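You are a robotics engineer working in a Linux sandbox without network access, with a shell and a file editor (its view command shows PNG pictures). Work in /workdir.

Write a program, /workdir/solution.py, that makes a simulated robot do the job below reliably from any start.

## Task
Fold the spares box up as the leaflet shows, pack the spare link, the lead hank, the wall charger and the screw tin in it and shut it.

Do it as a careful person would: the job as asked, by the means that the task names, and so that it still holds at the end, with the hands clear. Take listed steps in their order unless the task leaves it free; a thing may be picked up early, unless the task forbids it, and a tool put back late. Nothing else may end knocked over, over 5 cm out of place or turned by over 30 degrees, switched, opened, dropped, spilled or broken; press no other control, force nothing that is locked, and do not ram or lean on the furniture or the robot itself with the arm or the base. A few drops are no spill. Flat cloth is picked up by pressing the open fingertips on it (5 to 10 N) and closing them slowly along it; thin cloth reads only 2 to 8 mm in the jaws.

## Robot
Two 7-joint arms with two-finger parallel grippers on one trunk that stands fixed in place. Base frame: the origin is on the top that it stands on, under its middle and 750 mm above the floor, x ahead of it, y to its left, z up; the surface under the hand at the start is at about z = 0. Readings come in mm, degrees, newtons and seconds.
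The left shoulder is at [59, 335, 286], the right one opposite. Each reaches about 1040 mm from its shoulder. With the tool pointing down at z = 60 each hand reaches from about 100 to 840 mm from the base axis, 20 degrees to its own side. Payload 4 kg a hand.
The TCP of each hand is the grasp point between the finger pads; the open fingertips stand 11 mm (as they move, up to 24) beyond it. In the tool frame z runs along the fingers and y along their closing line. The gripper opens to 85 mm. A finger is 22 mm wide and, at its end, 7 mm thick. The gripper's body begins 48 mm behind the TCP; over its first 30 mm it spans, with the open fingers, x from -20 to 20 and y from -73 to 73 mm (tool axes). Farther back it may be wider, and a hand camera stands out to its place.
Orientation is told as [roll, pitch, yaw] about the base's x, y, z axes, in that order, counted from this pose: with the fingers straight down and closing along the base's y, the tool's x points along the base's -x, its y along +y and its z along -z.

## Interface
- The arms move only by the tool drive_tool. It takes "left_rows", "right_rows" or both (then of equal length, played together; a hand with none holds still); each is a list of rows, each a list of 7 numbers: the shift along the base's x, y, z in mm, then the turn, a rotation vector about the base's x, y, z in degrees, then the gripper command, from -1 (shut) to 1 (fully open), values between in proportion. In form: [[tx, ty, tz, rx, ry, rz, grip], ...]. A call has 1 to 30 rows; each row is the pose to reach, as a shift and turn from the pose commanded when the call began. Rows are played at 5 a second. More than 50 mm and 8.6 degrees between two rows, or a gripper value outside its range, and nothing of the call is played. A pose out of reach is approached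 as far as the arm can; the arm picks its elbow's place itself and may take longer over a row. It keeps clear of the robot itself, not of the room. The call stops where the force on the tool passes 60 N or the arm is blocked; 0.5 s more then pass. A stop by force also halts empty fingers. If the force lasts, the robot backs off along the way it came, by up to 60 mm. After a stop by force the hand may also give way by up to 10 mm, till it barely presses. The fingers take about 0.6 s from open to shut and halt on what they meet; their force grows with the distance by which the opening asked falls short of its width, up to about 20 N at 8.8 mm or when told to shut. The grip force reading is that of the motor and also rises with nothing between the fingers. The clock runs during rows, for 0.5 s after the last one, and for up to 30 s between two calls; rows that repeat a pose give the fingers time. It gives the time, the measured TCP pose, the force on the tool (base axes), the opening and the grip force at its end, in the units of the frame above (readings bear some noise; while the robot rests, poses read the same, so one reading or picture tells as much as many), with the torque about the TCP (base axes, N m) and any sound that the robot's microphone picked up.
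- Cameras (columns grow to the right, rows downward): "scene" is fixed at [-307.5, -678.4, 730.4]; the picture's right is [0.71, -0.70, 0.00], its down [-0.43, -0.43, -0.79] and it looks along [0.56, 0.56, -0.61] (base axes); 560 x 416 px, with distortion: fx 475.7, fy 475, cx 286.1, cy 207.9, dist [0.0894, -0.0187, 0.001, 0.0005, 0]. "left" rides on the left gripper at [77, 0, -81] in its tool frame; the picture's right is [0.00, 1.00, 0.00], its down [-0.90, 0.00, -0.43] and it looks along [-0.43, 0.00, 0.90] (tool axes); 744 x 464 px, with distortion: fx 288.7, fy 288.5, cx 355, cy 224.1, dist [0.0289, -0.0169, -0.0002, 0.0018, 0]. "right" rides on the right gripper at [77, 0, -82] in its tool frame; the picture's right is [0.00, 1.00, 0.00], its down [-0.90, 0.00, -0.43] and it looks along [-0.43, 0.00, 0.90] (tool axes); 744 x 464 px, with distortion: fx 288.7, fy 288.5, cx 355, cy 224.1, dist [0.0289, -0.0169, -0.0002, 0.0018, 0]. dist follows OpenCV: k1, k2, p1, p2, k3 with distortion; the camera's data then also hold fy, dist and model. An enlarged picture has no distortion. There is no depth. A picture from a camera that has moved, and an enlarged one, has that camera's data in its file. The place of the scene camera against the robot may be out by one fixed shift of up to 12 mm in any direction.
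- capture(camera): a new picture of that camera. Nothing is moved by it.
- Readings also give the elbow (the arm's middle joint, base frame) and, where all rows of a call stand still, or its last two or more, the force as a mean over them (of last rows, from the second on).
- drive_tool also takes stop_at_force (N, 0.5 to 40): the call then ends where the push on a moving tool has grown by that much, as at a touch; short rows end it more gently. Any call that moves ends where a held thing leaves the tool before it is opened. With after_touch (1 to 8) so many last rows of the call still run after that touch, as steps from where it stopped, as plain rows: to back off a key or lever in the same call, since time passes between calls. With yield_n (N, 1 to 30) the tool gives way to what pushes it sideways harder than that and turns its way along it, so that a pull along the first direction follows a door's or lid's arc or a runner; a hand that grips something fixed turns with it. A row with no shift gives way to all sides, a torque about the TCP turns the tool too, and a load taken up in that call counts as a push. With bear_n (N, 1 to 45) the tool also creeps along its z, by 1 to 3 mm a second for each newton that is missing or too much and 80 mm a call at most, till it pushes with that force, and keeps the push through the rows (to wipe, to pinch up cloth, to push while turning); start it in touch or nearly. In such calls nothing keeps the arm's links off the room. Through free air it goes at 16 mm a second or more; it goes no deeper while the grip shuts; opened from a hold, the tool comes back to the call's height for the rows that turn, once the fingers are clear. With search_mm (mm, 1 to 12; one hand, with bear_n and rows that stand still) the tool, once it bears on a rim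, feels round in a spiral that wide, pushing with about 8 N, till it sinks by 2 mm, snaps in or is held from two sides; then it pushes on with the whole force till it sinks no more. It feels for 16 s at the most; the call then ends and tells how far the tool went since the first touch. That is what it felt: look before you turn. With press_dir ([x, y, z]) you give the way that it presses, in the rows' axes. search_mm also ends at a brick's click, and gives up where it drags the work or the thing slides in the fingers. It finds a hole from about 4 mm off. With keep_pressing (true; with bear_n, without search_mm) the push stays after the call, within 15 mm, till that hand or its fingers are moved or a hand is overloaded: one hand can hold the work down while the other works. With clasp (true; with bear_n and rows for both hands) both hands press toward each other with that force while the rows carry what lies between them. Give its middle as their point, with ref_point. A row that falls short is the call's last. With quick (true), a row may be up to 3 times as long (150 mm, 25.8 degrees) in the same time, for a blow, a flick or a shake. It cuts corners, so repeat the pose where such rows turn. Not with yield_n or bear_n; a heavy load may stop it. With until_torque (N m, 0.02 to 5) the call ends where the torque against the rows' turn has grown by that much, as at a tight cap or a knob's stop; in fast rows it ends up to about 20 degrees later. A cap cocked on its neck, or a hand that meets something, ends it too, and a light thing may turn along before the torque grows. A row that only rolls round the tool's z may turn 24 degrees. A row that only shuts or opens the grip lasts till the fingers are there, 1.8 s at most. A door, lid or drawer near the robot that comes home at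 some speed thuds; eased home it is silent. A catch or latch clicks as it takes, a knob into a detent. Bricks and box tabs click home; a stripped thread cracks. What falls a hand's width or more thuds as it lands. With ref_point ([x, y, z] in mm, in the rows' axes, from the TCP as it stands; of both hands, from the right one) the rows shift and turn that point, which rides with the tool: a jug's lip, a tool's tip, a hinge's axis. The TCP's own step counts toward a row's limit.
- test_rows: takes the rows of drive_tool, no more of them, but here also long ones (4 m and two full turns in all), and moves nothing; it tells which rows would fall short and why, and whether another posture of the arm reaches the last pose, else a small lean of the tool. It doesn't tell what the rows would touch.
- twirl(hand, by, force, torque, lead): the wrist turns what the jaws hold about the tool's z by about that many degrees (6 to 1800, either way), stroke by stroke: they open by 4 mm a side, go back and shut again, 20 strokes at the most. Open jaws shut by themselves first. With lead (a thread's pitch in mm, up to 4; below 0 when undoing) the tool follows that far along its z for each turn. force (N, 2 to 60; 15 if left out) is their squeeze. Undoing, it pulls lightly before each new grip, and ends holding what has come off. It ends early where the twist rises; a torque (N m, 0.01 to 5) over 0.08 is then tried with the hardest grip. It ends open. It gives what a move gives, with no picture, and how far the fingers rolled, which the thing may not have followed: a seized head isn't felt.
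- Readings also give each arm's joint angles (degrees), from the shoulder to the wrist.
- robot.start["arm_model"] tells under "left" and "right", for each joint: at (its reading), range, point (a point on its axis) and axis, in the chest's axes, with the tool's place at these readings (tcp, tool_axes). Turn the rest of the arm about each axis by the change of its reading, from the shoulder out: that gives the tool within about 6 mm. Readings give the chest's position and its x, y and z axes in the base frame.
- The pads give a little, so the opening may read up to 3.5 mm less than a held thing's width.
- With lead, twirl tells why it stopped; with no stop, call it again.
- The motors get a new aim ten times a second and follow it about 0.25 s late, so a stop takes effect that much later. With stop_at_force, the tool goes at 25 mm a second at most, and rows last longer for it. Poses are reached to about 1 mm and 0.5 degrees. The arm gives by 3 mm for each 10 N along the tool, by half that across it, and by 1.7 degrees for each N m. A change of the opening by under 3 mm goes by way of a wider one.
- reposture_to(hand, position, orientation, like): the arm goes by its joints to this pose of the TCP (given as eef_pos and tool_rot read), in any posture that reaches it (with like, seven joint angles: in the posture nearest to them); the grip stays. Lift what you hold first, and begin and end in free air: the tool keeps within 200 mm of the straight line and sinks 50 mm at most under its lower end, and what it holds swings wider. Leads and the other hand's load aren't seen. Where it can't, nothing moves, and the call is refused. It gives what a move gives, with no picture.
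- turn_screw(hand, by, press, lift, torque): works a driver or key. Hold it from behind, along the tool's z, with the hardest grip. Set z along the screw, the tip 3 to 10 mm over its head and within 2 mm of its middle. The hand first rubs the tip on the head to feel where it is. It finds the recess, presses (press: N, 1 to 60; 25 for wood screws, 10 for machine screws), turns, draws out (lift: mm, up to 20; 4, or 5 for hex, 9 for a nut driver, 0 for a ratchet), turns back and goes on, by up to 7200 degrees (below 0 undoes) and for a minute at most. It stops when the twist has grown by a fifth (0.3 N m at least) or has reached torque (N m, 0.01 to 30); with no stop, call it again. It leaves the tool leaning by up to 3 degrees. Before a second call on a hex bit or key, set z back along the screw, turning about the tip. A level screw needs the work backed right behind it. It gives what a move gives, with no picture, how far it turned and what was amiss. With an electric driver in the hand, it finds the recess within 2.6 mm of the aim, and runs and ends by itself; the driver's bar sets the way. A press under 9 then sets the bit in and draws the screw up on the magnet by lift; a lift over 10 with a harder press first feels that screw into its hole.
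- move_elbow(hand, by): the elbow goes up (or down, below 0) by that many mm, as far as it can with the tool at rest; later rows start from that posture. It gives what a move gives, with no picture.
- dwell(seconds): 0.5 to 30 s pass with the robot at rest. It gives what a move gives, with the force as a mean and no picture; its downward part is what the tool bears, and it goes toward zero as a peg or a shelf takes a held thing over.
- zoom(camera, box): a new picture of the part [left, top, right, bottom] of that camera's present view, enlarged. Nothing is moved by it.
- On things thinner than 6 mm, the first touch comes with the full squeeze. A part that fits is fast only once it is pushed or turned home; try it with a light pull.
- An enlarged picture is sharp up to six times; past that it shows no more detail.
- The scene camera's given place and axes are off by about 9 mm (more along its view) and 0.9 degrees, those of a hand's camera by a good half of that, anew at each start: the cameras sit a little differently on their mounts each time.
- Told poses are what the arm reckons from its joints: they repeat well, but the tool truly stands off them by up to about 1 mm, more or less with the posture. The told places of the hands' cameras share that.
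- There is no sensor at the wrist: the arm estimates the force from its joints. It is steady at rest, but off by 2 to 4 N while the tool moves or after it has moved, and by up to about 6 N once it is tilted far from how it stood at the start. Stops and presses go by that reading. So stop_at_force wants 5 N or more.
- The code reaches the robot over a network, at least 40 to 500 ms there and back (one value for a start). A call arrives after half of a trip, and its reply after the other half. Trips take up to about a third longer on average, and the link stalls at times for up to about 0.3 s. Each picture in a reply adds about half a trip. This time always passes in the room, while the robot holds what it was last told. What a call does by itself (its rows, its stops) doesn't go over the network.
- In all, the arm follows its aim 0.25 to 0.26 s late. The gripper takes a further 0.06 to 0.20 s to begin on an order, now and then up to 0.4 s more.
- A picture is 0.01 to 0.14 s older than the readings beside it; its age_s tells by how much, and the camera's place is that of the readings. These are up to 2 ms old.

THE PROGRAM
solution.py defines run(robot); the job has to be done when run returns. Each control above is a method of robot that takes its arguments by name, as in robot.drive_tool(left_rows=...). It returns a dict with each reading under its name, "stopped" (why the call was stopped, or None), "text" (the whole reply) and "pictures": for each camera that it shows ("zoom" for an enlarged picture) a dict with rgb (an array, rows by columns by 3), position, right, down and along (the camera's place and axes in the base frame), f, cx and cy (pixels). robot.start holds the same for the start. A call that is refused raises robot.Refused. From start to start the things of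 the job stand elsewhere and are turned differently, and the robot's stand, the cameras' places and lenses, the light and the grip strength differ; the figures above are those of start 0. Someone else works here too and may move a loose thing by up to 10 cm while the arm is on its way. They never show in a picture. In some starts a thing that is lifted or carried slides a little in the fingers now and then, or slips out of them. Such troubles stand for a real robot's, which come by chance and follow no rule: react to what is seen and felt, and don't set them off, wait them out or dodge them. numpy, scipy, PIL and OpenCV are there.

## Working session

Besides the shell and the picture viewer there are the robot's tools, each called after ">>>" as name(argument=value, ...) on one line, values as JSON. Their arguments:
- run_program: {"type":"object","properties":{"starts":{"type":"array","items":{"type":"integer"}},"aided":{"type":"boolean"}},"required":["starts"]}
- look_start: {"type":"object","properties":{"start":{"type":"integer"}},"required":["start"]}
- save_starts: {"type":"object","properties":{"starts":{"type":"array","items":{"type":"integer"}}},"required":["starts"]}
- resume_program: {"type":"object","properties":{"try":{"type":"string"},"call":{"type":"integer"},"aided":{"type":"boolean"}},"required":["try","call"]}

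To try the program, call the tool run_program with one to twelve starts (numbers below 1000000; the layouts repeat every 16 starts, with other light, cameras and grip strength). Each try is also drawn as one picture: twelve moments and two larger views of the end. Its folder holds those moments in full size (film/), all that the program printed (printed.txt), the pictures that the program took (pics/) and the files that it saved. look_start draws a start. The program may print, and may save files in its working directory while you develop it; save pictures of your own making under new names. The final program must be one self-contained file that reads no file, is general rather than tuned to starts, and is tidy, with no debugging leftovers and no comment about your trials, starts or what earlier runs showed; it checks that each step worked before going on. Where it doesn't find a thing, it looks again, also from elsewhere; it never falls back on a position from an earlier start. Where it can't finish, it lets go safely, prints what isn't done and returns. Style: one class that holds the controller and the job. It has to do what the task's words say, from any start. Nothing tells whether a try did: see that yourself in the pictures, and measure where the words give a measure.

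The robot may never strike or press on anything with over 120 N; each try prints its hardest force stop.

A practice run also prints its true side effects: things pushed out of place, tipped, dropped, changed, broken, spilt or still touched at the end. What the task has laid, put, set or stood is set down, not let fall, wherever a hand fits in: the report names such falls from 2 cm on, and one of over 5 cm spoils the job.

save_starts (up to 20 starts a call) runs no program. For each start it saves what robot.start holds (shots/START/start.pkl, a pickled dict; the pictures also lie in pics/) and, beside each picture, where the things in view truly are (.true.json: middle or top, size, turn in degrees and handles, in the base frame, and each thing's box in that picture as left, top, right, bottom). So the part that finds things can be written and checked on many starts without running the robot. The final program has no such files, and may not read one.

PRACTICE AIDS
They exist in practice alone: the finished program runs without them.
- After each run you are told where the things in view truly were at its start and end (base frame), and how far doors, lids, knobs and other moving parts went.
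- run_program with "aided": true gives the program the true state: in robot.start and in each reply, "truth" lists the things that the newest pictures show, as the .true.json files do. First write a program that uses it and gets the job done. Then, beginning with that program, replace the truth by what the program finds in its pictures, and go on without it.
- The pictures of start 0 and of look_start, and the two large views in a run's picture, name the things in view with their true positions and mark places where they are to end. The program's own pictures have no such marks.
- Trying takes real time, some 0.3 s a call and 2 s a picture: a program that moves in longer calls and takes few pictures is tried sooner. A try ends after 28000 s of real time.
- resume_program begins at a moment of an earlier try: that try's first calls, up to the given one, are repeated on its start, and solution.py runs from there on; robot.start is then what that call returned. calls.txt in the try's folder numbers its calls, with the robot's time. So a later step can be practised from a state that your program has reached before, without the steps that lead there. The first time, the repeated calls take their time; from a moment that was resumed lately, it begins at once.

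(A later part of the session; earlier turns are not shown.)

```bash
cd /workdir/src; cat c_ctl.py
```

```text
class BoxJob:
    """The controller of both arms and the job that it does."""

    def __init__(self, robot):
        self.robot = robot
        self.state = robot.start
        self.aim = {}                   # the pose last commanded to each hand
        for hand in HANDS:
            self.aim[hand] = np.array([0, 0, 0, 0, 0, 0, min(self.state[hand + '_gripper_width'], 85.0)])
            self.aim[hand] = self.measured(hand)
        self.heard = ''
        self.box = None                 # pose of the box
        self.angles = dict.fromkeys(CREASES, 0.0)
        self.things = {}                # pose of each thing that lies on the table
        self.leaflet = None
        self.wall_x = self.edge_x = np.inf
        self.unsure = set()             # creases that were worked on since they were last seen
        self.packed = []
        self.load = None                # the hand that carries something
        self.shunned = []               # grips that have not worked
        self.height = TRAVEL_Z          # at which the hands pass over the box
        self.berth = 4                  # kept from the stand; it grows when the robot holds a move back

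    # ------------------------------------------------------------------ moving the arms

    def measured(self, hand):
        yaw, *lean = yaw_and_lean(Rotation.from_euler('xyz', self.state[hand + '_tool_rot'], degrees=True).as_matrix() @ TOOL_DOWN)
        last = self.aim[hand]
        return np.array([*self.state[hand + '_eef_pos'], last[3] + wrap(yaw - last[3]), *lean, last[6]])

    def rows(self, hand, poses):
        start = self.aim[hand]
        turns = Rotation.from_matrix(tool_axes(poses) @ tool_axes(start).T).as_rotvec(degrees=True)
        return np.column_stack([poses[:, :3] - start[:3], turns, poses[:, 6] / 42.5 - 1]).tolist()

    def go(self, hand, poses, step=35.0, **options):
        """Lead a hand along the poses. True if a touch that was asked for has ended the move."""
        return self.drive({hand: in_steps(self.aim[hand], poses, step)}, **options)

    def drive(self, paths, carrying=False, **options):
        """Lead one hand along its rows, or both along equally many."""
        moving, count = list(paths), max(map(len, paths.values()))
        paths = {hand: paths.get(hand, np.tile(self.aim[hand], (count, 1))) for hand in HANDS}
        while len(paths['left']):
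            self.state = self.robot.drive_tool(**{hand + '_rows': self.rows(hand, paths[hand][:20]) for hand in moving}, **options)
            text, stopped = self.state['text'], self.state['stopped']
            self.heard += ' '.join(line for line in text.splitlines() if line.startswith('heard'))
            if not stopped and 'short by' not in text:
                self.aim = {hand: path[:20][-1] for hand, path in paths.items()}
                paths = {hand: path[20:] for hand, path in paths.items()}
                continue
            moving = HANDS if stopped else moving
            self.aim.update({hand: self.measured(hand) for hand in moving})
            if not stopped:
                self.berth += 3 * ("robot's body" in text)
                raise Trouble('an arm cannot reach its pose')
            if 'held thing left' not in stopped:
                if 'stop_at_force' in options:
                    return True
                raise Trouble(stopped)
            if carrying:
                raise Slipped('the hand has lost what it held')
            row = int(stopped.split('row ')[1].split()[0]) - 1      # only the card has slid off a pad: go on
            for hand, path in paths.items():
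                self.aim[hand][6] = path[row, 6]
                paths[hand] = np.vstack([np.linspace(self.aim[hand], path[row], 4)[1:-1], path[row:]])
        return False

    def free_room(self, balls):
        """For each set of balls, its least distance from the robot's stand, the wall or the leaflet."""
        room = np.minimum(from_stand(balls) - self.berth, self.wall_x - balls[..., 0])
        if self.leaflet is not None:
            room = np.minimum(room, from_leaflet(balls, self.leaflet))
        return (room - balls[..., 3]).min(-1)

    def room(self, hand, poses, balls=None):
        """For each pose, the least room round the hand or before the end of the arm's range."""
        poses = np.atleast_2d(poses)
        line = arm_line(hand, poses)
        yaw = SIGN[hand] * poses[:, 3] - np.degrees(np.arctan2(line[:, 1], line[:, 0]))
        span = np.linalg.norm(line, axis=1)
        more_yaw = np.interp(span, (300, 380), (28, 0))     # a folded arm gains it by swinging its elbow
        return np.min([self.free_room(hand_balls(poses) if balls is None else balls),
                       span - REACH[0], REACH[1] - span, yaw - YAW_RANGE[0], YAW_RANGE[1] + more_yaw - yaw], axis=0)

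    def arm_balls(self, hand):
        """Balls that enclose a whole arm as it stands."""
        joints = [SHOULDER * [1, SIGN[hand], 1], np.array(self.state[hand + '_elbow']), wrists(self.aim[hand])]
        links = np.vstack([np.linspace(a, b, 9) for a, b in zip(joints, joints[1:])])
        return np.vstack([hand_balls(self.aim[hand])[0], np.column_stack([links, np.full(len(links), 50)])])

    def card_balls(self, above):
        """Balls along the edges of the card, as far as it stands above a height, in the box frame."""
        points = np.vstack([along_outline(panel, 12) for panel in panels(self.angles)])
        points = np.vstack([points[points[:, 2] > above], [0, 0, -1000]])
        return np.column_stack([points, np.full(len(points), 6)])

    def box_balls(self, above):
        return to_base(self.card_balls(above), self.box)

    def clearance(self, hand, poses, others):
        """The least room along a route, some more balls counted."""
        path = in_steps(poses[0], poses, 25)
        balls = hand_balls(path)
        return min(self.room(hand, path, balls).min(), gaps(balls, np.vstack(others)).min())

    @staticmethod
    def home(hand, place=HOME):
        return np.array(place, float) * [1, SIGN[hand], 1, SIGN[hand], 1, SIGN[hand], 1]

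    def routes(self, hand, start, goal):
        """Routes by the joints between two poses in free air, those with room first."""
        others = np.vstack([self.arm_balls(OTHER[hand]), *([] if self.box is None else [self.box_balls(5)])])

        def least_room(balls):
            return min(self.free_room(balls).min(), gaps(balls, others).min())

        enough = min(least_room(hand_balls([start, goal])), 16) - 3
        stops = [None, *itertools.product((250, 170, 330), SIGN[hand] * np.array([110, 200, 20, -80]))]
        tight = []
        for stop, rise, sink in itertools.product(stops, (0, 240, 340), (0, 240, 340)):
            up, over = changed(start, z=max(rise, start[2])), changed(goal, z=max(sink, goal[2]))
            poses = [start, up, *([changed(pose, x=stop[0], y=stop[1]) for pose in (up, over)] if stop else []), over, goal]
            poses = [start] + [pose for last, pose in zip(poses, poses[1:]) if np.abs(pose - last)[:6].max() > 1]
            joints = [self.state[hand + '_joint angles']] + [posture(hand, pose) for pose in poses[1:]]
            room = min((least_room(swing_balls(hand, *poses[k:k + 2], joints[k:k + 2])) for k in range(len(poses) - 1)), default=enough)
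            if room >= enough:
                yield poses[1:]
            elif room > min(enough, 0) - 5:
                tight.append((room, poses[1:]))
        yield from (poses for _, poses in sorted(tight, key=lambda route: -route[0]))

    def travel(self, hand, goal):
        """Go straight up, across by the joints, so that the elbow keeps its place, and straight down."""
        if np.abs(self.aim[hand] - goal).max() < 2:
            return
        if self.aim[hand][2] < self.height - 1:
            up = changed(self.aim[hand], z=self.height)
            self.go(hand, [up, changed(up, opening=goal[6])], 45)
        over = changed(goal, z=max(goal[2], self.height))
        for _ in range(4):
            for route in itertools.islice(self.routes(hand, self.aim[hand], over), 6):
                if not route or self.swing(hand, route[0]):
                    break
            else:
                raise Trouble(f'the {hand} hand has no free way')
            if all(self.swing(hand, pose) for pose in route[1:]):
                return np.abs(self.aim[hand] - goal).max() > 0.1 and self.go(hand, [over, goal], 45)
        raise Trouble(f'the {hand} hand has no free way')

    def swing(self, hand, pose):
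        """Go to a pose by the joints. False if the robot will not."""
        orientation = Rotation.from_matrix(tool_axes(pose) @ TOOL_DOWN).as_euler('xyz', degrees=True)
        try:
            self.state = self.robot.reposture_to(hand=hand, position=pose[:3].tolist(), orientation=orientation.tolist(),
                                                 like=posture(hand, pose).tolist())
        except self.robot.Refused:
            return False
        self.aim[hand] = changed(pose, opening=self.aim[hand][6])
        if self.state['stopped']:
            self.aim = {each: self.measured(each) for each in HANDS}
            raise Trouble(self.state['stopped'])
        return True

    def go_home(self, *hands):
        """Take the hands to their waiting places; one that is hemmed in by the other goes second."""
        first, *others = hands or sorted(HANDS, key=lambda hand: self.aim[hand][2])
        try:
            self.travel(first, self.home(first))
        except Trouble:
            self.travel(OTHER[first], self.home(OTHER[first], PARKS[-1]))
            others = first, OTHER[first]
        for hand in others:
            self.travel(hand, self.home(hand))

    def make_way(self, hand, path):
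        """Take the other hand out of the way of this one's path."""
        balls = hand_balls([*path, *[changed(pose, z=self.height) for pose in path]])
        places = [self.home(OTHER[hand], place) for place in PARKS]
        self.travel(OTHER[hand], max(places, key=lambda place: min(gaps(hand_balls(place), balls).min(), 40)))

    # ------------------------------------------------------------------ working on the box

    def footprint(self):
        """Points round the card as it now stands, in the box frame."""
        corners = np.vstack([panel[:, :2] for panel in panels(self.angles)])
        return along_outline(cv2.convexHull(corners.astype(np.float32))[:, 0], 12)

    def box_room(self, footprint, box):
        points = to_base(footprint, box)
        room = self.wall_x - points[:, 0].max()
        if self.leaflet is not None:
            room = min(room, outside(points, self.leaflet, LEAFLET).min())
        return room

    def choices(self, work):
        """Each way to do the work with all its poses, and the holds that stay out of its way."""
        holds = work.holds
        if work.swept is not None:
            card = self.card_balls(holds[:, 2].min() - 17)
            holds = holds[gaps(hand_balls(holds), np.vstack([card, *work.swept])) > -1]
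        hold_balls = hand_balls(holds)
        choices = []
        for cost, strokes in work.ways:
            poses = np.vstack(strokes)
            poses = np.vstack([poses, *[changed(poses[k], z=max(z, poses[k, 2])) for k in (0, -1) for z in (90, 170)]])
            poses = poses[np.unique(np.round(poses / 9), axis=0, return_index=True)[1]]
            apart = gaps(hold_balls, hand_balls(poses))
            push = strokes[0][-1][:2] - strokes[0][0][:2]
            lever = np.abs((holds[:, :2] - strokes[0][0][:2]) @ spin(push, 90)) / (np.linalg.norm(push) + 0.1)
            costs = cost + 0.4 * np.hypot(holds[:, 4], holds[:, 5]) + 0.15 * lever
            keep = apart > 5
            presses = work.presses
            if presses is not None:
                presses = presses[gaps(hand_balls(presses), hand_balls(strokes[-1])) > 5]
            if keep.any() and (presses is None or len(presses)):
                choices.append((costs[keep], strokes, poses, holds[keep], hold_balls[keep], apart[keep], presses))
        return choices

    def cast(self, choices, box, margin):
        """The best (hand, strokes, hold, press) with the box at this pose, or None."""
        best, top = None, -np.inf
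        for costs, strokes, poses, holds, hold_balls, apart, presses in choices:
            for hand in HANDS:
                path = placed(hand, poses, box)
                room, press = self.room(hand, path).min(), None
                if presses is not None and room >= margin:
                    pressing = placed(OTHER[hand], presses, box)
                    rooms = np.minimum(self.room(OTHER[hand], pressing), SIGN[hand] * (path[0, 1] - pressing[:, 1]) - 60)
                    pick = np.argmax(np.minimum(rooms, 14) - 0.3 * np.abs(presses[:, 5]) - 3 * np.abs(sin(presses[:, 3])) - 0.01 * np.abs(pressing[:, 3]))
                    room, press = min(room, rooms[pick]), presses[pick]
                if room < margin:
                    continue
                held = placed(OTHER[hand], holds, box)
                own_side = (SIGN[hand] * wrists(path)[:, 1]).min() - SIGN[hand] * wrists(held)[:, 1] - 40
                rooms = np.min([self.room(OTHER[hand], held, to_base(hold_balls, box)), apart + 3, own_side], axis=0)
                scores = np.minimum(np.minimum(rooms, room), 14) - costs + 0.15 * min(SIGN[hand] * path[0, 1], 0)
                scores -= 0.01 * (np.abs(held[:, 3]) + abs(path[0, 3]))
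                scores[rooms < margin] = -np.inf
                if scores.max() > top:
                    best, top = (hand, strokes, holds[scores.argmax()], press), scores.max()
        return best

    def stage_for(self, cast, wanted):
        """The box pose nearest to the wanted one at which the work can be done."""
        footprint = self.footprint()
        shifts = np.array(list(itertools.product(range(-100, 101, 10), range(-80, 91, 10), (0, -8, 8))), float)
        for shift in shifts[np.argsort(np.linalg.norm(shifts * [1, 1, 3], axis=1), kind='stable')]:
            box = wanted + shift
            if self.box_room(footprint, box) >= 8 and cast(box, 6):
                return box
        raise Trouble('there is no room to work on the box')

    def set_up(self, work, wanted):
        """Bring the box to where the work can be done and clear the table round it."""
        choices = self.choices(work)

        def cast_at(box, margin):
            rooms = [self.room(hand, placed(hand, np.vstack(strokes), box)).min() for hand, strokes in work.together.items()]
            return min(rooms, default=margin) >= margin and self.cast(choices, box, margin)

        for _ in range(4):
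            cast = abs(wrap(self.box[2] - wanted[2])) < 90 and cast_at(self.box, 1)
            if not cast:
                self.move_box(self.stage_for(cast_at, wanted))
            elif not self.clear_table([self.box], hand_balls(placed(cast[0], np.vstack(cast[1]), self.box))):
                return cast
            self.see_box()
        raise Trouble('the box does not come to rest where it can be worked on')

    def perform(self, work, wanted):
        """One hand holds the box down while the other makes the strokes."""
        hand, strokes, hold, press = self.set_up(work, wanted)
        holder = OTHER[hand]
        hold = placed(holder, hold, self.box)
        self.travel(holder, changed(hold, z=hold[2] + 100))
        self.check_box(holder)
        self.press(holder, hold, 34)
        self.travel(hand, placed(hand, strokes[0][0], self.box))
        box, anchor = self.box, self.measured(holder)[:2]
        held = len(strokes) - work.alone
        for stroke in strokes[:held]:
            self.go(hand, placed(hand, stroke, self.box))
            self.box = box + np.append(self.measured(holder)[:2] - anchor, 0)     # it slides with the holder
        if work.alone:
            self.let_go(holder)
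        for stroke in strokes[held:]:
            self.go(hand, placed(hand, stroke, self.box))
        if press is not None:
            self.press_tabs(hand, press)
        if work.together:
            self.join_in(holder, work.together)
        self.go_home(hand, holder)

    def let_go(self, holder):
        """Take the hand that bears on the front wall off it, and away from the lid."""
        hold = self.aim[holder]
        top = self.measured(holder)[2]
        self.go(holder, [*[changed(hold, z=z) for z in np.linspace(hold[2], top + 2, 4)[1:]],
                         changed(hold, x=hold[0] - 8, z=top + 5), changed(hold, x=hold[0] - 8, z=top + 25)])

    def press(self, hand, pose, force):
        """Come down on what lies under the fingertips at this pose and bear on it."""
        self.go(hand, [changed(pose, z=pose[2] + dz) for dz in (20, 10, 3, -2, -7)])
        self.bear(hand, force)

    def bear(self, hand, force):
        """Make a hand that presses down press with this force."""
        missing = force - self.state[hand + '_wrist_force'][2]
        self.go(hand, [changed(self.aim[hand], z=self.aim[hand][2] - np.clip(missing / STIFFNESS, -3, 9))])

    def move_box(self, goal, sides=SIDES):
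        """Pinch a raised side, which squares it, and slide the box; to turn it round, lift it over the things."""
        swing = wrap(goal[2] - self.box[2])
        raised = [SIGN[name] for name in sides if self.angles[name + ' side'] > 55]
        if not raised:
            return self.drag_box(goal)
        lift = 36 if abs(swing) > 90 else 0
        height = 27 if self.packed else 12
        best, top = None, -np.inf
        for swing in ([swing, swing - 360 * np.sign(swing)] if lift else [swing]):
            boxes = self.box_path(goal, swing)
            for hand, side, u, yaw, lean in itertools.product(HANDS, raised, (35, 0, -30), (0, 180), (0, 10, -10)):
                grip = tip_pose([u, side * SIDE, height], yaw, (lean, 0))
                path = np.array([placed(hand, grip, box) for box in boxes])
                path[:, 3] = path[0, 3] + boxes[:, 2] - boxes[0, 2]
                from_lid = gaps(hand_balls([changed(grip, z=z, opening=36) for z in range(50, 200, 25)]), self.card_balls(66)).min()
                room = min(self.room(hand, [changed(pose, opening=36) for pose in path]).min(), from_lid + 4)
                score = min(room, 20) - 0.4 * abs(lean) - 0.05 * abs(u - 35)
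                if room > 0 and score > top:
                    best, top = (hand, grip, side, boxes, path), score
        if best is None:
            raise Trouble('no hand can move the box')
        hand, grip, side, boxes, path = best
        if self.clear_table(boxes[-1:] if lift else boxes):
            return
        lean_out = 12 * cos(self.angles['left side' if side > 0 else 'right side'])

        def astride(pose, box, opening):
            shift = spin([0, side * (opening / 12 + lean_out / 2)], box[2])
            return changed(pose, x=pose[0] + shift[0], y=pose[1] + shift[1], opening=opening)

        self.make_way(hand, path)
        self.travel(hand, changed(astride(path[0], boxes[0], 36), z=path[0, 2] + 100))
        self.check_box(hand)
        self.go(hand, [astride(path[0], boxes[0], 36)])
        self.go(hand, [astride(path[0], boxes[0], 18), path[0], path[0], path[0]])
        width = self.state[hand + '_gripper_width']
        if not 0.5 < width < 7:
            self.go(hand, [changed(path[0], opening=36)])
            self.go_home(hand)
            raise Trouble('the hand has missed the side of the box')
        path[:, 2] += lift
        end = changed(path[-1], z=path[-1, 2] - lift)
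        self.go(hand, [*path, end], 15, carrying=True)
        self.box = np.array(goal, float)
        self.go(hand, [astride(end, goal, 18), astride(end, goal, 36), astride(end, goal, 36)])
        self.go_home(hand)

    def box_path(self, goal, swing):
        """Box poses on the way to the goal. A long swing is made first, away from the post."""
        end = self.box[2] + swing
        keys = [self.box, *([(*self.box[:2], end)] if abs(swing) > 90 else []), (*goal[:2], end)]
        return np.vstack([np.linspace(a, b, int(np.abs(np.subtract(b, a)).max() / 6) + 2) for a, b in zip(keys, keys[1:])])

    def drag_box(self, goal):
        """Press both fingertips on the flat blank and slide it."""
        goal = np.array([*goal[:2], self.box[2] + np.clip(wrap(goal[2] - self.box[2]), -10, 10)])
        boxes = self.box_path(goal, goal[2] - self.box[2])
        if self.clear_table(boxes):
            return
        options = [(hand, np.array([placed(hand, tip_pose([u, 0, CARD - 4], yaw, opening=60), box) for box in boxes]))
                   for hand in HANDS for u in (45, 0) for yaw in (0, 180)]
        hand, path = max(options, key=lambda option: min(self.room(*option).min(), 20))
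        self.make_way(hand, path)
        self.travel(hand, changed(path[0], z=path[0, 2] + 100))
        self.check_box(hand)
        self.go(hand, [*[changed(path[0], z=path[0, 2] + dz) for dz in (20, 10, 4)], *path])
        self.box = goal
        self.go_home(hand)
```

```bash
cd /workdir/src; cat d_ops.py
```

```text
    # ------------------------------------------------------------------ the strokes of each fold

    @staticmethod
    def across(crease, out, camera):
        """A maker of poses whose outer pad (or inner one) is x outside a crease and z above the table."""
        out = np.array(out, float)
        yaw = np.degrees(np.arctan2(out[1], out[0])) + 90 * camera

        def at(x, z, opening=60, lean=4.8, pad=1):
            return tip_pose([*(crease + x * out), z], yaw, lean * out, opening, pad * out)
        return at

    @staticmethod
    def prise(at, width, bite, attempt):
        """Strokes that press a pad on a panel's edge and take it up by friction, half way."""
        low = -2 - attempt
        return [[at(width + 6, z) for z in (9, 3, low, low)] + [at(width + x, low + min(x, 0) / 15) for x in np.linspace(3, -bite, 7)],
                [at((width - bite) * cos(a), (width - 3) * sin(a) + np.interp(a, (0, 20), (low, -0.8)) - bite / 15)
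                 for a in (4, 10, 17, 24, 31, 38, 45)]]

    def panel_work(self, creases, out, width, r, most, bite, attempt, spots):
        """Prise a panel up, get under it and bend it far over, so that it springs back to upright."""
        ways = []
        for (rank, crease), camera in itertools.product(enumerate(creases), (1, -1)):
            at = self.across(crease, out, camera)

            def over(a):
                push = np.interp(a, (most - 25, most), (0, 7))
                return at(r * cos(a) + 1.5 * sin(a), 1.5 + r * sin(a) - 1.5 * cos(a) - push, 46)

            ways.append((rank, [
                *self.prise(at, width, bite + 2 * attempt, attempt),
                [at(0.8 * width, 0.45 * width), at(width + 4, 8), at(width + 5, 3, 46), at(width + 5, 2, 46)],
                [at(width * cos(a) - 2, max(2, width * sin(a) - 11), 46) for a in range(20, 81, 10)] + [at(1.5, r - 2, 46)],
                [*map(over, np.linspace(100, most - 28, 4)), *[over(most - a) for a in (20, 13, 6, 0, 0, 0)]],
                [*map(over, np.linspace(most - 15, 90, 5)), at(12, r, 46), at(14, r + 22, 46)]]))
        return Work(ways, holds_at(spots), [])

    def side_work(self, side, attempt=0):
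        return self.panel_work([(u, side * SIDE) for u in (45, 20, -20, -45)], (0, side), WALL, 33, 168, 14, attempt,
                               [(u, -side * 50, CARD) for u in (-20, 0, 20)])

    def wing_work(self, side, attempt):
        return self.panel_work([(u, side * WING) for u in (176, 160)], (0, side), WING_WIDTH, 21, 102, 15, attempt,
                               [(u, -side * 50, CARD) for u in (165, 185)])

    def flap_work(self, attempt):
        return self.panel_work([(END + WALL + LID, v) for v in (30, -30, 50, -50)], (1, 0), FLAP_WIDTH, 22.5, 175, 24, attempt,
                               [(160, v, CARD) for v in (-50, -25, 0, 25, 50)])

    def ear_work(self, side, end):
        """Sweep an ear round, right up to the side, so that it springs back to square.

        The pad starts low and rises as it goes: else the side tips in and the ear digs into the card."""
        most = 160 if end > 0 else 152
        start = self.angles[ear_name(side, end)] - 16
        keys = np.array([(-62, 25, 41, 8), (-30, 28, 22, 8), (0, 40, 1, 9), (30, 39, -15, 14), (60, 28, -27, 20), (90, 13, -32, 24)])
        ways = []
        for tilt, yaw in itertools.product(((0, 3), (0, -3), (0, -8), (9, -6), (-9, -6), (14, -9), (-14, -9)), (0, 180)):
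            def at(along, out, z, opening):
                return tip_pose([end * (EAR + along), side * (99 + out), z], yaw, (tilt[0], side * tilt[1]), opening, (0, side))

            def pad(a):
                return at(*[np.interp(a, keys[:, 0], keys[:, k]) for k in (1, 2, 3)], 36)

            def shut(a):
                return at(35 * cos(a), 1 - 35 * sin(a), 24, 0)

            ways.append((0.4 * abs(tilt[0]) - 0.5 * tilt[1], [
                [*map(pad, np.linspace(start, 90, 11)), *map(shut, (68, 68, *np.linspace(80, most, 6)))],
                [*map(shut, range(most, 34, -20))]]))
        return Work(ways, holds_at([(u, -side * v, CARD) for u in (0, 25, -25) for v in (45, 62)]), [])

    def front_work(self, strokes, places):
        ways = [(0, strokes(self.across((-END, side * v), (-1, 0), camera)))
                for v, side, camera in itertools.product(places, (1, -1), (1, -1))]
        return Work(ways, holds_at([(u, v, CARD) for u in (0, 18) for v in (0, -25, 25, -55, 55)]), [])

    def curl_work(self, attempt):
        """Fold the inner wall flat onto the front wall, so that it springs back to a right angle.

        Pushing along the inner wall as it rises makes its own crease give way, not the wall top's."""
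        def strokes(at):
            return [self.prise(at, FRONT_WIDTH, 16, attempt)[0],
                    [at(x, z, 60, lean) for x, z, lean in ((63.5, 1, 4.5), (63, 3.5, 3), (62.5, 6.5, 0))],
                    [at(x, z, 60, lean) for x, z, lean in ((61.5, 9, -3), (60, 12, -6))],
                    [at(x, z, 60, lean) for x, z, lean in ((58, 15, -9), (55.5, 18, -12))],
                    [at(x, z, 60, lean) for x, z, lean in ((53, 21, -14), (50, 23.5, -14))],
                    [at(x, z, 60, lean) for x, z, lean in ((46, 26, -14), (42, 27, -14))],
                    [at(x, z, 60, lean) for x, z, lean in ((58, 24, -7), (74, 16, 0), (82, 10, 0))],
                    [at(*p, 60, 0) for p in ((72, 10), (66, 13), (61, 18), (56, 24), (51, 27))],
                    [at(*p, 60, 0) for p in ((46, 28), (40, 27), (34, 25))],
                    [at(*p, 60, 0) for p in ((29, 22), (25, 18), (22, 13))],
                    [at(*p, 60, 0) for p in ((20, 9), (19, 6))],
                    [at(*p, 60, 0) for p in ((21, 15), (28, 30), (42, 34), (56, 34))]]
        return self.front_work(strokes, (32, 22, 10))

    def roll_work(self, attempt):
        """Raise the front wall, roll the inner wall over the ears and pinch the two together."""
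        width = WALL + 6 * cos(self.angles['wall top'])

        def strokes(at):
            return [[at(width + 10, 20, 68), at(width + 10, 5, 68), *self.prise(at, width, 11, attempt)[0][3:]],
                    self.prise(at, width, 11, attempt)[1],
                    [at(x, z, 60, lean) for x, z, lean in ((20, 28, 7), (15, 31, 9), (11, 34, 12), (8, 37, 15), (5, 39, 18),
                                                           (3, 41, 20), (1, 42, 22), (-1, 42.5, 23))],
                    [at(-1, 42.5, opening, 23) for opening in (55, 50, 45, 40, 36, 32, 29, 29, 29)],
                    [at(*p) for p in ((0, 40, 29, 21), (1, 37, 29, 18), (2, 34, 29, 14), (2, 32, 29, 9))],
                    [at(*p) for p in ((2, 30, 29, 4), (2, 27, 29, 0), (2, 24, 29, 0), (2, 21, 29, 0))],
                    [at(*p, 0) for p in ((2, 18, 26), (2, 15, 23), (2, 13, 19), (2, 12, 16))],
                    [at(2, 12, 12, 0), at(1, 12, 8, 0)],
                    [at(-4.5, 12, 0, 0)] * 3]
        presses = [tip_pose([-END, side * v, RIM], yaw, (0, side * lean))
                   for side, v, yaw, lean in itertools.product((1, -1), (50, 70, 80), range(0, 360, 90), (0, 7, 14, -7))]
        return self.front_work(strokes, (45, 34, 56))._replace(presses=np.array(presses))

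    def press_tabs(self, hand, press):
        """While one hand pinches the front wall, the other presses on its top till the tabs click."""
        for _ in range(3):
            if self.state[hand + '_gripper_width'] > 13:
                self.go(hand, [self.aim[hand]] * 6)
        if not 4 < self.state[hand + '_gripper_width'] < 22:
            raise Trouble('the inner wall has not rolled over')
        presser = OTHER[hand]
        u, v = from_base(self.measured(hand), self.box)
        press = placed(presser, changed(press, x=u + 2), self.box)
        self.travel(presser, changed(press, z=press[2] + 12))
        self.heard = ''
        self.go(presser, [changed(press, z=press[2] + dz) for dz in (4, 0, -4, -8)])
        pinch = self.aim[hand]
        for force in (42, 48, 51, 51, 51):
            if self.heard.count('click') < 2:
                self.bear(presser, force)
                self.go(hand, [changed(pinch, opening=self.state[hand + '_gripper_width'] + 3)] * 2)
                self.go(hand, [pinch, pinch, changed(pinch, z=pinch[2] - 4)])
        if self.heard.count('click') < 2:
            raise Trouble('the tabs have not clicked')
        top = placed(hand, tip_pose([u, v, RIM], pinch[3] - self.box[2]), self.box)
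        self.go(hand, [changed(pinch, opening=24)] * 2 + [changed(top, z=top[2] + 10, opening=w) for w in (24, 0, 0)])
        self.go(hand, [changed(top, z=top[2] + dz) for dz in (3, -2, -6, -9, -9, 0, 10)])

    @staticmethod
    def on_lid(slope, wall, along=LID, inward=-CARD / 2):
        """A point of the lid, as its distance beyond the back crease and its height."""
        return spin((WALL, 0), wall) + spin((along, inward), slope) + (0, CARD / 2)

    def lift_work(self, attempt):
        """Pinch the flap and swing the lid up, so that the back wall's crease is the first to give way."""
        start, bent = self.angles['back wall'], self.angles['lid']
        ways = []
        for v, camera in itertools.product((30, -30, 55, -55), (1, -1)):
            at = self.across((END, v), (1, 0), camera)

            def held(wall, opening=0, above=0):
                return at(*self.on_lid(wall + bent, wall, LID + 1, 11 + above), opening, max(-wall - bent, -36), 0)

            ways.append((0, [[held(start, 30, 30), held(start, 30), held(start, 14), *[held(start)] * 3],
                             [held(wall) for wall in np.linspace(start, 68 + 8 * attempt, 16)],
                             [held(wall) for wall in range(62, 25, -6)],
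                             [held(26, 20), held(26, 36), held(26, 36, 30)]]))
        return Work(ways, holds_at([(-END + 2, v, RIM) for v in (80, -80, 55, -55)]))

    def raise_work(self, attempt):
        """Push the lifted lid upright from behind; it springs back half way."""
        start, bent = self.angles['back wall'], self.angles['lid']
        ways = []
        for v in (0, 30, -30):
            def at(wall, behind=0):
                x, z = self.on_lid(wall + bent, wall)
                return tip_pose([END + x + FINGER / 2 + behind, v, max(z - 36, 6)], 0)

            ways.append((abs(v) / 4, [[at(start, 14), *map(at, np.linspace(start, 90, 16))], [*map(at, range(82, 41, -8)), at(42, 6)]]))
        return Work(ways, holds_at([(-END + 2, v, RIM) for v in (80, -80, 55, -55)]))

    def tuck_work(self):
        """Push the lid up and over, then bring it down with both hands, each with a finger outside a wing.

        The wings spring outward against the sides, and that is what holds the lid down."""
        bent = self.angles['lid']
        start = self.angles['back wall'] + bent

        def at(side, slope, squeeze=0, behind=0, above=0):
            wall = min(slope - bent, 90)
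            x, z = self.on_lid(slope, wall, 87) if slope > 90 else self.on_lid(slope, wall) - (0, np.interp(slope, (30, 90), (50, 36)))
            along, inward = np.array([[cos(slope), 0, sin(slope)], [-sin(slope), 0, cos(slope)]])
            reach = np.interp(slope, (70, 120, 152, 168), (0, 1, 1, 0))
            jaw = reach * (16 * along + (13.5 + 3 * squeeze) * inward) + [0, side * (60 - 19 * squeeze), 0]   # from pad to pad
            opening = 63.5 - 16.5 * squeeze
            tilt = np.interp(slope, (70, 120, 130, 148), (0, 22, 22, 13))
            across = side * jaw / np.linalg.norm(jaw)
            wide = np.cross(across, [-sin(tilt), 0, -cos(tilt)])
            axes = np.column_stack([wide, across, np.cross(wide, across)])
            axes /= np.linalg.norm(axes, axis=0)
            ahead, back = np.array([[edge, -side * opening / 2, tip_length(opening)] for edge in (11, -11)]) @ axes.T
            tcp = [END + x + behind, side * 47, max(z, 4) + above] - ahead - inward * max((back - ahead) @ inward, 0)
            return np.array([*tcp, *yaw_and_lean(axes), opening])

        ways = [(0, [[at(side, start, behind=16), *[at(side, slope) for slope in np.linspace(start, 130, 22)]]]) for side in (1, -1)]
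        together = {hand: [[at(side, 130, behind=6, above=6), at(side, 130)],
                           [at(side, 130, squeeze) for squeeze in (0.2, 0.4, 0.6, 0.8, 1, 1, 1)],
                           [at(side, slope, 1) for slope in range(132, 153, 2)],
                           [at(side, 152, squeeze) for squeeze in (0.8, 0.6, 0.4, 0.2, 0, 0)],
                           [at(side, slope) for slope in (155, 158, 161, 164, 164)],
                           [at(side, 164, above=above) for above in (2, 4, 7, 10, 14, 18, 24, 40)]] for hand, side in SIGN.items()}
        swept = [(END + x, v, z, 0) for slope in range(90, 135, 7) for width in (0, 26) for v in np.linspace(-85, 85, 18)
                 for x, z in [self.on_lid(slope, 90, *spin((width, 0), self.angles['lid flap']) + (LID, 0))]]
        holds = [tip_pose([-END - 1.5, v, RIM], 0, (-6, 0)) for v in (60, -60, 76, -76)]
        return Work(ways, np.array(holds), [swept], together=together)

    def join_in(self, holder, strokes):
        """The hand that held the box down goes to the lid, and both make their strokes together."""
        first = placed(holder, strokes[holder][0], self.box)
        self.let_go(holder)
        self.go(holder, [changed(self.aim[holder], z=self.height), changed(first[0], z=self.height), *first])
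        for k in range(1, len(strokes[holder])):
            if self.drive({hand: placed(hand, strokes[hand][k], self.box) for hand in HANDS}, stop_at_force=25):
                raise Trouble('the wings have met the sides')

    def close_work(self):
        """Press the lid home. The flap slides down the fingers that hold the front wall, and so gets behind it."""
        start = self.angles['back wall'] + self.angles['lid']
        ways = []
        for v, yaw in itertools.product((50, -50, 30, -30), (0, 180)):
            def at(slope, above=0, wall=90):
                x, z = self.on_lid(slope, wall, 74)
                return tip_pose([END + x - FINGER / 2, v, z + above], yaw)

            ways.append((0.05 * (50 - abs(v)), [
                [at(min(start, 170), 14), *map(at, np.linspace(min(start, 170), 173, 9))],
                [*map(at, (175, 177, 179)), *[at(180, -push, 93) for push in (1, 2.5, 2.5, 2.5)]],
                [at(180, above, 93) for above in (-1, 1, 3, 6, 20)]]))
        holds = [tip_pose([-END, v, RIM], 0) for v in (60, -60, 72, -72)]
        return Work(ways, np.array(holds), None, alone=2)
```

```bash
cd /workdir/src; cat e_things.py g_job.py
```

```text
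    # ------------------------------------------------------------------ carrying the things

    def plan_carry(self, name, goals):
        """The best (hand, poses, width) to take a thing to one of the goals (x, y, angle, z), or None."""
        length, width, height = THINGS[name][0]
        start = self.things[name]
        others = [thing_balls(other, pose) for other, pose in self.things.items() if other != name]
        near, tall = [*others, self.box_balls(0)], self.box_balls(CARRY_Z - 2)
        if length == width:
            grips = [(0, a, width) for a in range(0, 360, 30)]
        else:
            grips = [(u, a, width) for a in (0, 180) for u in ((0, 14, -14) if length > 80 else (0,))]
        leans = [*[(a, 0) for a in (0, 10, -10, 20, -20, 26, -26, 32, -32)], 
                 *itertools.product((0,), (7, -7, 14, -14, 21, -21)), *itertools.product((12, -12, 24, -24), (12, -12, 21, -21))]
        options = []
        for hand, (u, a, span), lean in itertools.product(HANDS, grips, leans):
            grip = tip_pose([u, 0, height / 4 + 0.4 * abs(lean[1]) + 0.1 * abs(lean[0])], a, spin(lean, a), span)
            take = placed(hand, grip, start)
            room = self.clearance(hand, [changed(take, opening=span + 16, z=z) for z in (take[2], 140)], near)
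            cost = 0.3 * abs(lean[0]) + 0.7 * abs(lean[1]) + 0.3 * abs(u) + 0.01 * np.linalg.norm(self.home(hand)[:2] - take[:2])
            cost += 12 * sum(hand == other and np.abs(take - pose).max() < 13 for other, pose in self.shunned)
            if room > -4:
                options.append((min(room, 12) - cost, cost, room, hand, grip, take, span, a))
        best, top = None, -np.inf
        for bound, cost, room, hand, grip, take, span, a in sorted(options, key=lambda option: -option[0]):
            if bound <= top:
                break
            room = min(room, *[from_pole(hand, changed(take, z=z)) - 12 for z in (take[2], TRAVEL_Z)])
            for goal, flip in itertools.product(goals if room > -4 else (), (0, 180)):
                if bound <= top:
                    break
                end = np.array([*goal[:2], goal[2] + flip - (a if length == width else 0)])
                put = placed(hand, grip, end) + [0, 0, goal[3] - 1, 0, 0, 0, 0]
                up, over = (changed(pose, z=take[2] + CARRY_Z) for pose in (take, put))
                beside = to_base([from_base(put, self.box)[0], np.sign(from_base(take, self.box)[1]) * 165], self.box)
                ways = [[up, over]] + [[up, changed(pose, x=beside[0], y=beside[1]), over] for pose in (over, up)]
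                for way in ways:
                    path = in_steps(up, way, 25)
                    for pose in path:       # the lean turns with the hand, so that the thing stays level
                        pose[4:6] = spin(take[4:6], pose[3] - take[3])
                    load = np.vstack([thing_balls(name, (*pose[:2], start[2] + pose[3] - take[3]), CARRY_Z) for pose in path])
                    least = min(room, self.clearance(hand, [*path, put], [tall]), gaps(load, tall),
                                self.clearance(hand, [changed(put, opening=span + 10)], others) + 6,
                                self.free_room(load))
                    score = min(least, 12) - cost - 0.01 * abs(put[3] - take[3]) - 0.5 * (len(way) - 2)
                    if least > -4 and score > top:
                        best, top = (hand, np.array([take, *path, put]), span), score
        return best

    def carry(self, name, goals):
        """Take a thing and set it down at one of the goals, or else where it can be taken anew."""
        for _ in range(4):
            plan = self.plan_carry(name, goals) or self.plan_carry(name, self.free_spots(name, [self.box]))
            if plan is None:
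                raise Trouble(f'no hand can carry the {name}')
            hand, path, span = plan
            self.shunned.append((hand, path[0].copy()))
            self.make_way(hand, path)
            self.travel(hand, changed(path[0], z=120, opening=span + 16))
            before = self.things[name]
            self.see_thing(name, hand)
            if np.linalg.norm(self.things[name][:2] - before[:2]) < 2 and abs(wrap(self.things[name][2] - before[2], 180)) < 4:
                break
            self.shunned.pop()
        else:
            raise Trouble(f'the {name} does not stay where it was seen')
        take = changed(path[0], opening=span + 16)
        self.go(hand, [changed(take, z=take[2] + 26)])
        if self.go(hand, [take], stop_at_force=15):
            raise Trouble(f'a finger has met something beside the {name}')
        path[:, 6] = 0
        self.go(hand, [path[0]] * 4)
        held = self.state[hand + '_gripper_width']
        if not 0.6 * span < held < span + 6:
            self.go(hand, [take] * 3)
            raise Trouble(f'the hand has missed the {name}')
        self.load = hand
        self.go(hand, path[1:-1], 25, carrying=True)
        if abs(self.state[hand + '_gripper_width'] - held) > 6:
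            raise Slipped(f'the {name} has slipped')
        self.go(hand, [changed(path[-1], z=path[-1, 2] + 24)], carrying=True)
        self.set_down(hand, path[-1, 2])
        self.things[name] = np.array([*path[-1, :2], self.things[name][2] + path[-1, 3] - path[0, 3]])
        self.go_home(hand)

    def set_down(self, hand, z):
        """Lower what the hand holds until it stands, then let go of it."""
        self.go(hand, [changed(self.aim[hand], z=z)], carrying=True, stop_at_force=10)
        self.load = None
        self.go(hand, [changed(self.aim[hand], opening=min(self.state[hand + '_gripper_width'] + 11, 85))] * 3)

    def free_spots(self, name, boxes):
        """Places on the table for a thing, nearest first, that leave room for the box at these poses."""
        card = np.vstack([to_base(self.footprint(), box) for box in (*boxes, self.box)])
        taken = np.vstack([np.column_stack([card, np.full((len(card), 2), (10, 0))]),
                           *[thing_balls(*item) for item in self.things.items()]])
        spots = []
        for spot in itertools.product(range(150, int(min(self.edge_x, self.wall_x)) - 70, 25), range(-300, 301, 15), (0, 90), [0]):
            body = thing_balls(name, spot)
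            if gaps(body, taken) > 35 and np.abs(body[:, 1] - boxes[-1][1]).min() > 200 and self.box_room(body[:, :2], np.zeros(3)) > 60:
                spots.append(spot)
        return sorted(spots, key=lambda spot: np.linalg.norm(self.things[name][:2] - spot[:2]))[:16]

    def clear_table(self, boxes, balls=None):
        """Lay aside what is in the way of the box at these poses, or of the fingers. True if there was any."""
        card = np.vstack([to_base(self.footprint(), box) for box in boxes])
        zone = np.column_stack([card, np.full((len(card), 2), (10, 0))])
        for name, pose in self.things.items():
            body = thing_balls(name, pose)
            if name not in self.packed and (gaps(body, zone) < 3 or (balls is not None and gaps(body, balls) < 0)):
                self.carry(name, self.free_spots(name, boxes))
                return True
        return False

    # ------------------------------------------------------------------ the job

    def back_off(self):
        """After trouble: put down what is held, free the fingers and take both hands away."""
        widths = {hand: self.state[hand + '_gripper_width'] for hand in HANDS}
        if self.load and widths[self.load] > 1:
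            try:
                self.set_down(self.load, 10)
            except Slipped:
                pass
        for hand in sorted(HANDS, key=widths.get, reverse=True):    # a hand that holds the box down leaves last
            if self.aim[hand][2] < self.height + 40 and widths[hand] > 1:
                on_card = not self.load and outside(self.aim[hand], self.box, (400, 2 * SIDE + 40)) < 0
                self.go(hand, [changed(self.measured(hand), opening=min(widths[hand] + (36 if on_card else 11), 85))] * 4)
            if self.aim[hand][2] < self.height + 40:
                self.go(hand, [changed(self.aim[hand], z=max(self.aim[hand][2] + 30, self.height))])
        self.load = None
        self.go_home()

    def until(self, what, done, act, tries=4):
        """Look, and act until the look shows that the step is done."""
        for attempt in range(tries + 1):
            if done():
                return
            if attempt == tries:
                raise Trouble(f'could not {what}')
            try:
                act(attempt)
            except Trouble as trouble:
                print(f'While trying to {what}: {trouble}.')
                self.back_off()

    def stage(self, x, facing=0):
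        """The box pose to start from when a place for some work is sought."""
        y = 35.0
        if self.leaflet is not None and self.leaflet[0] > 0:
            near = np.abs(self.leaflet[1]) - LEAFLET[1] / 2
            y = -np.sign(self.leaflet[1]) * max(y, 180 - near)
        return np.array([min(x, self.wall_x - 268), y, facing], float)

    def fold(self, name, least, work, wanted):
        def act(attempt):
            try:
                for side in SIDES:
                    if name == 'front wall' and self.angles[side + ' side'] < 83:
                        self.move_box(self.box, [side])
                        self.unsure.add(side + ' side')
                        self.see_box()
                self.perform(work(attempt), wanted)
            finally:
                self.unsure.add(name)

        def done():
            self.see_box()
            return self.angles[name] + (name == 'inner wall') * self.angles['wall top'] >= least

        self.until(f'fold the {name}', done, act)

    def fold_tray(self):
        facing = 0 if abs(wrap(self.box[2])) < 90 else 180
        wanted = self.stage(222, facing)
        order = sorted(SIDES, key=lambda name: not self.cast(self.choices(self.side_work(SIGN[name])), self.box, 2))
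        for name in order:
            self.fold(f'{name} side', 76, lambda attempt: self.side_work(SIGN[name], attempt), wanted)
        for name in order[::-1]:
            self.fold(f'{name} back ear', 80, lambda _: self.ear_work(SIGN[name], 1), wanted)
            self.fold(f'{name} front ear', 55, lambda _: self.ear_work(SIGN[name], -1), wanted)
        self.fold('inner wall', 55, self.curl_work, wanted)
        self.fold('front wall', 85, self.roll_work, wanted)

    def fold_lid(self):
        wanted = self.stage(min(160, self.edge_x - 205))
        for name in SIDES:
            self.fold(f'{name} lid wing', 35, lambda attempt: self.wing_work(SIGN[name], attempt), wanted)
        self.fold('lid flap', 60, self.flap_work, wanted)

    def pack(self):
        for name, (_, place) in THINGS.items():
            def done():
                self.see_box()
                self.see_things()
                return self.is_packed(name)

            def act(_):
                self.carry(name, [(*to_base(place[:2], self.box), self.box[2] + place[2], CARD)])

            self.until(f'pack the {name}', done, act, 6)
            self.packed.append(name)

    def is_packed(self, name):
        balls = thing_balls(name, self.things[name])
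        return bool((np.abs(from_base(balls, self.box) - (2, 0)) + balls[:, 3:] < (END - 2, SIDE)).all())

    def shut(self):
        def done():
            self.see_box()
            return self.angles['back wall'] > 83 and self.angles['back wall'] + self.angles['lid'] > 176

        def act(_):
            try:
                tucked = self.angles['back wall'] + self.angles['lid'] > 140
                self.perform(self.close_work() if tucked else self.tuck_work(), self.stage(215))
            finally:
                self.unsure.add('lid')

        self.fold('back wall', 12, self.lift_work, self.stage(175))
        self.height = TRAVEL_Z + 65
        self.fold('back wall', 30, self.raise_work, self.stage(165))
        self.until('shut the lid', done, act, 7)

    def do(self):
        self.survey()
        self.fold_tray()
        self.fold_lid()
        self.pack()
        self.shut()
```

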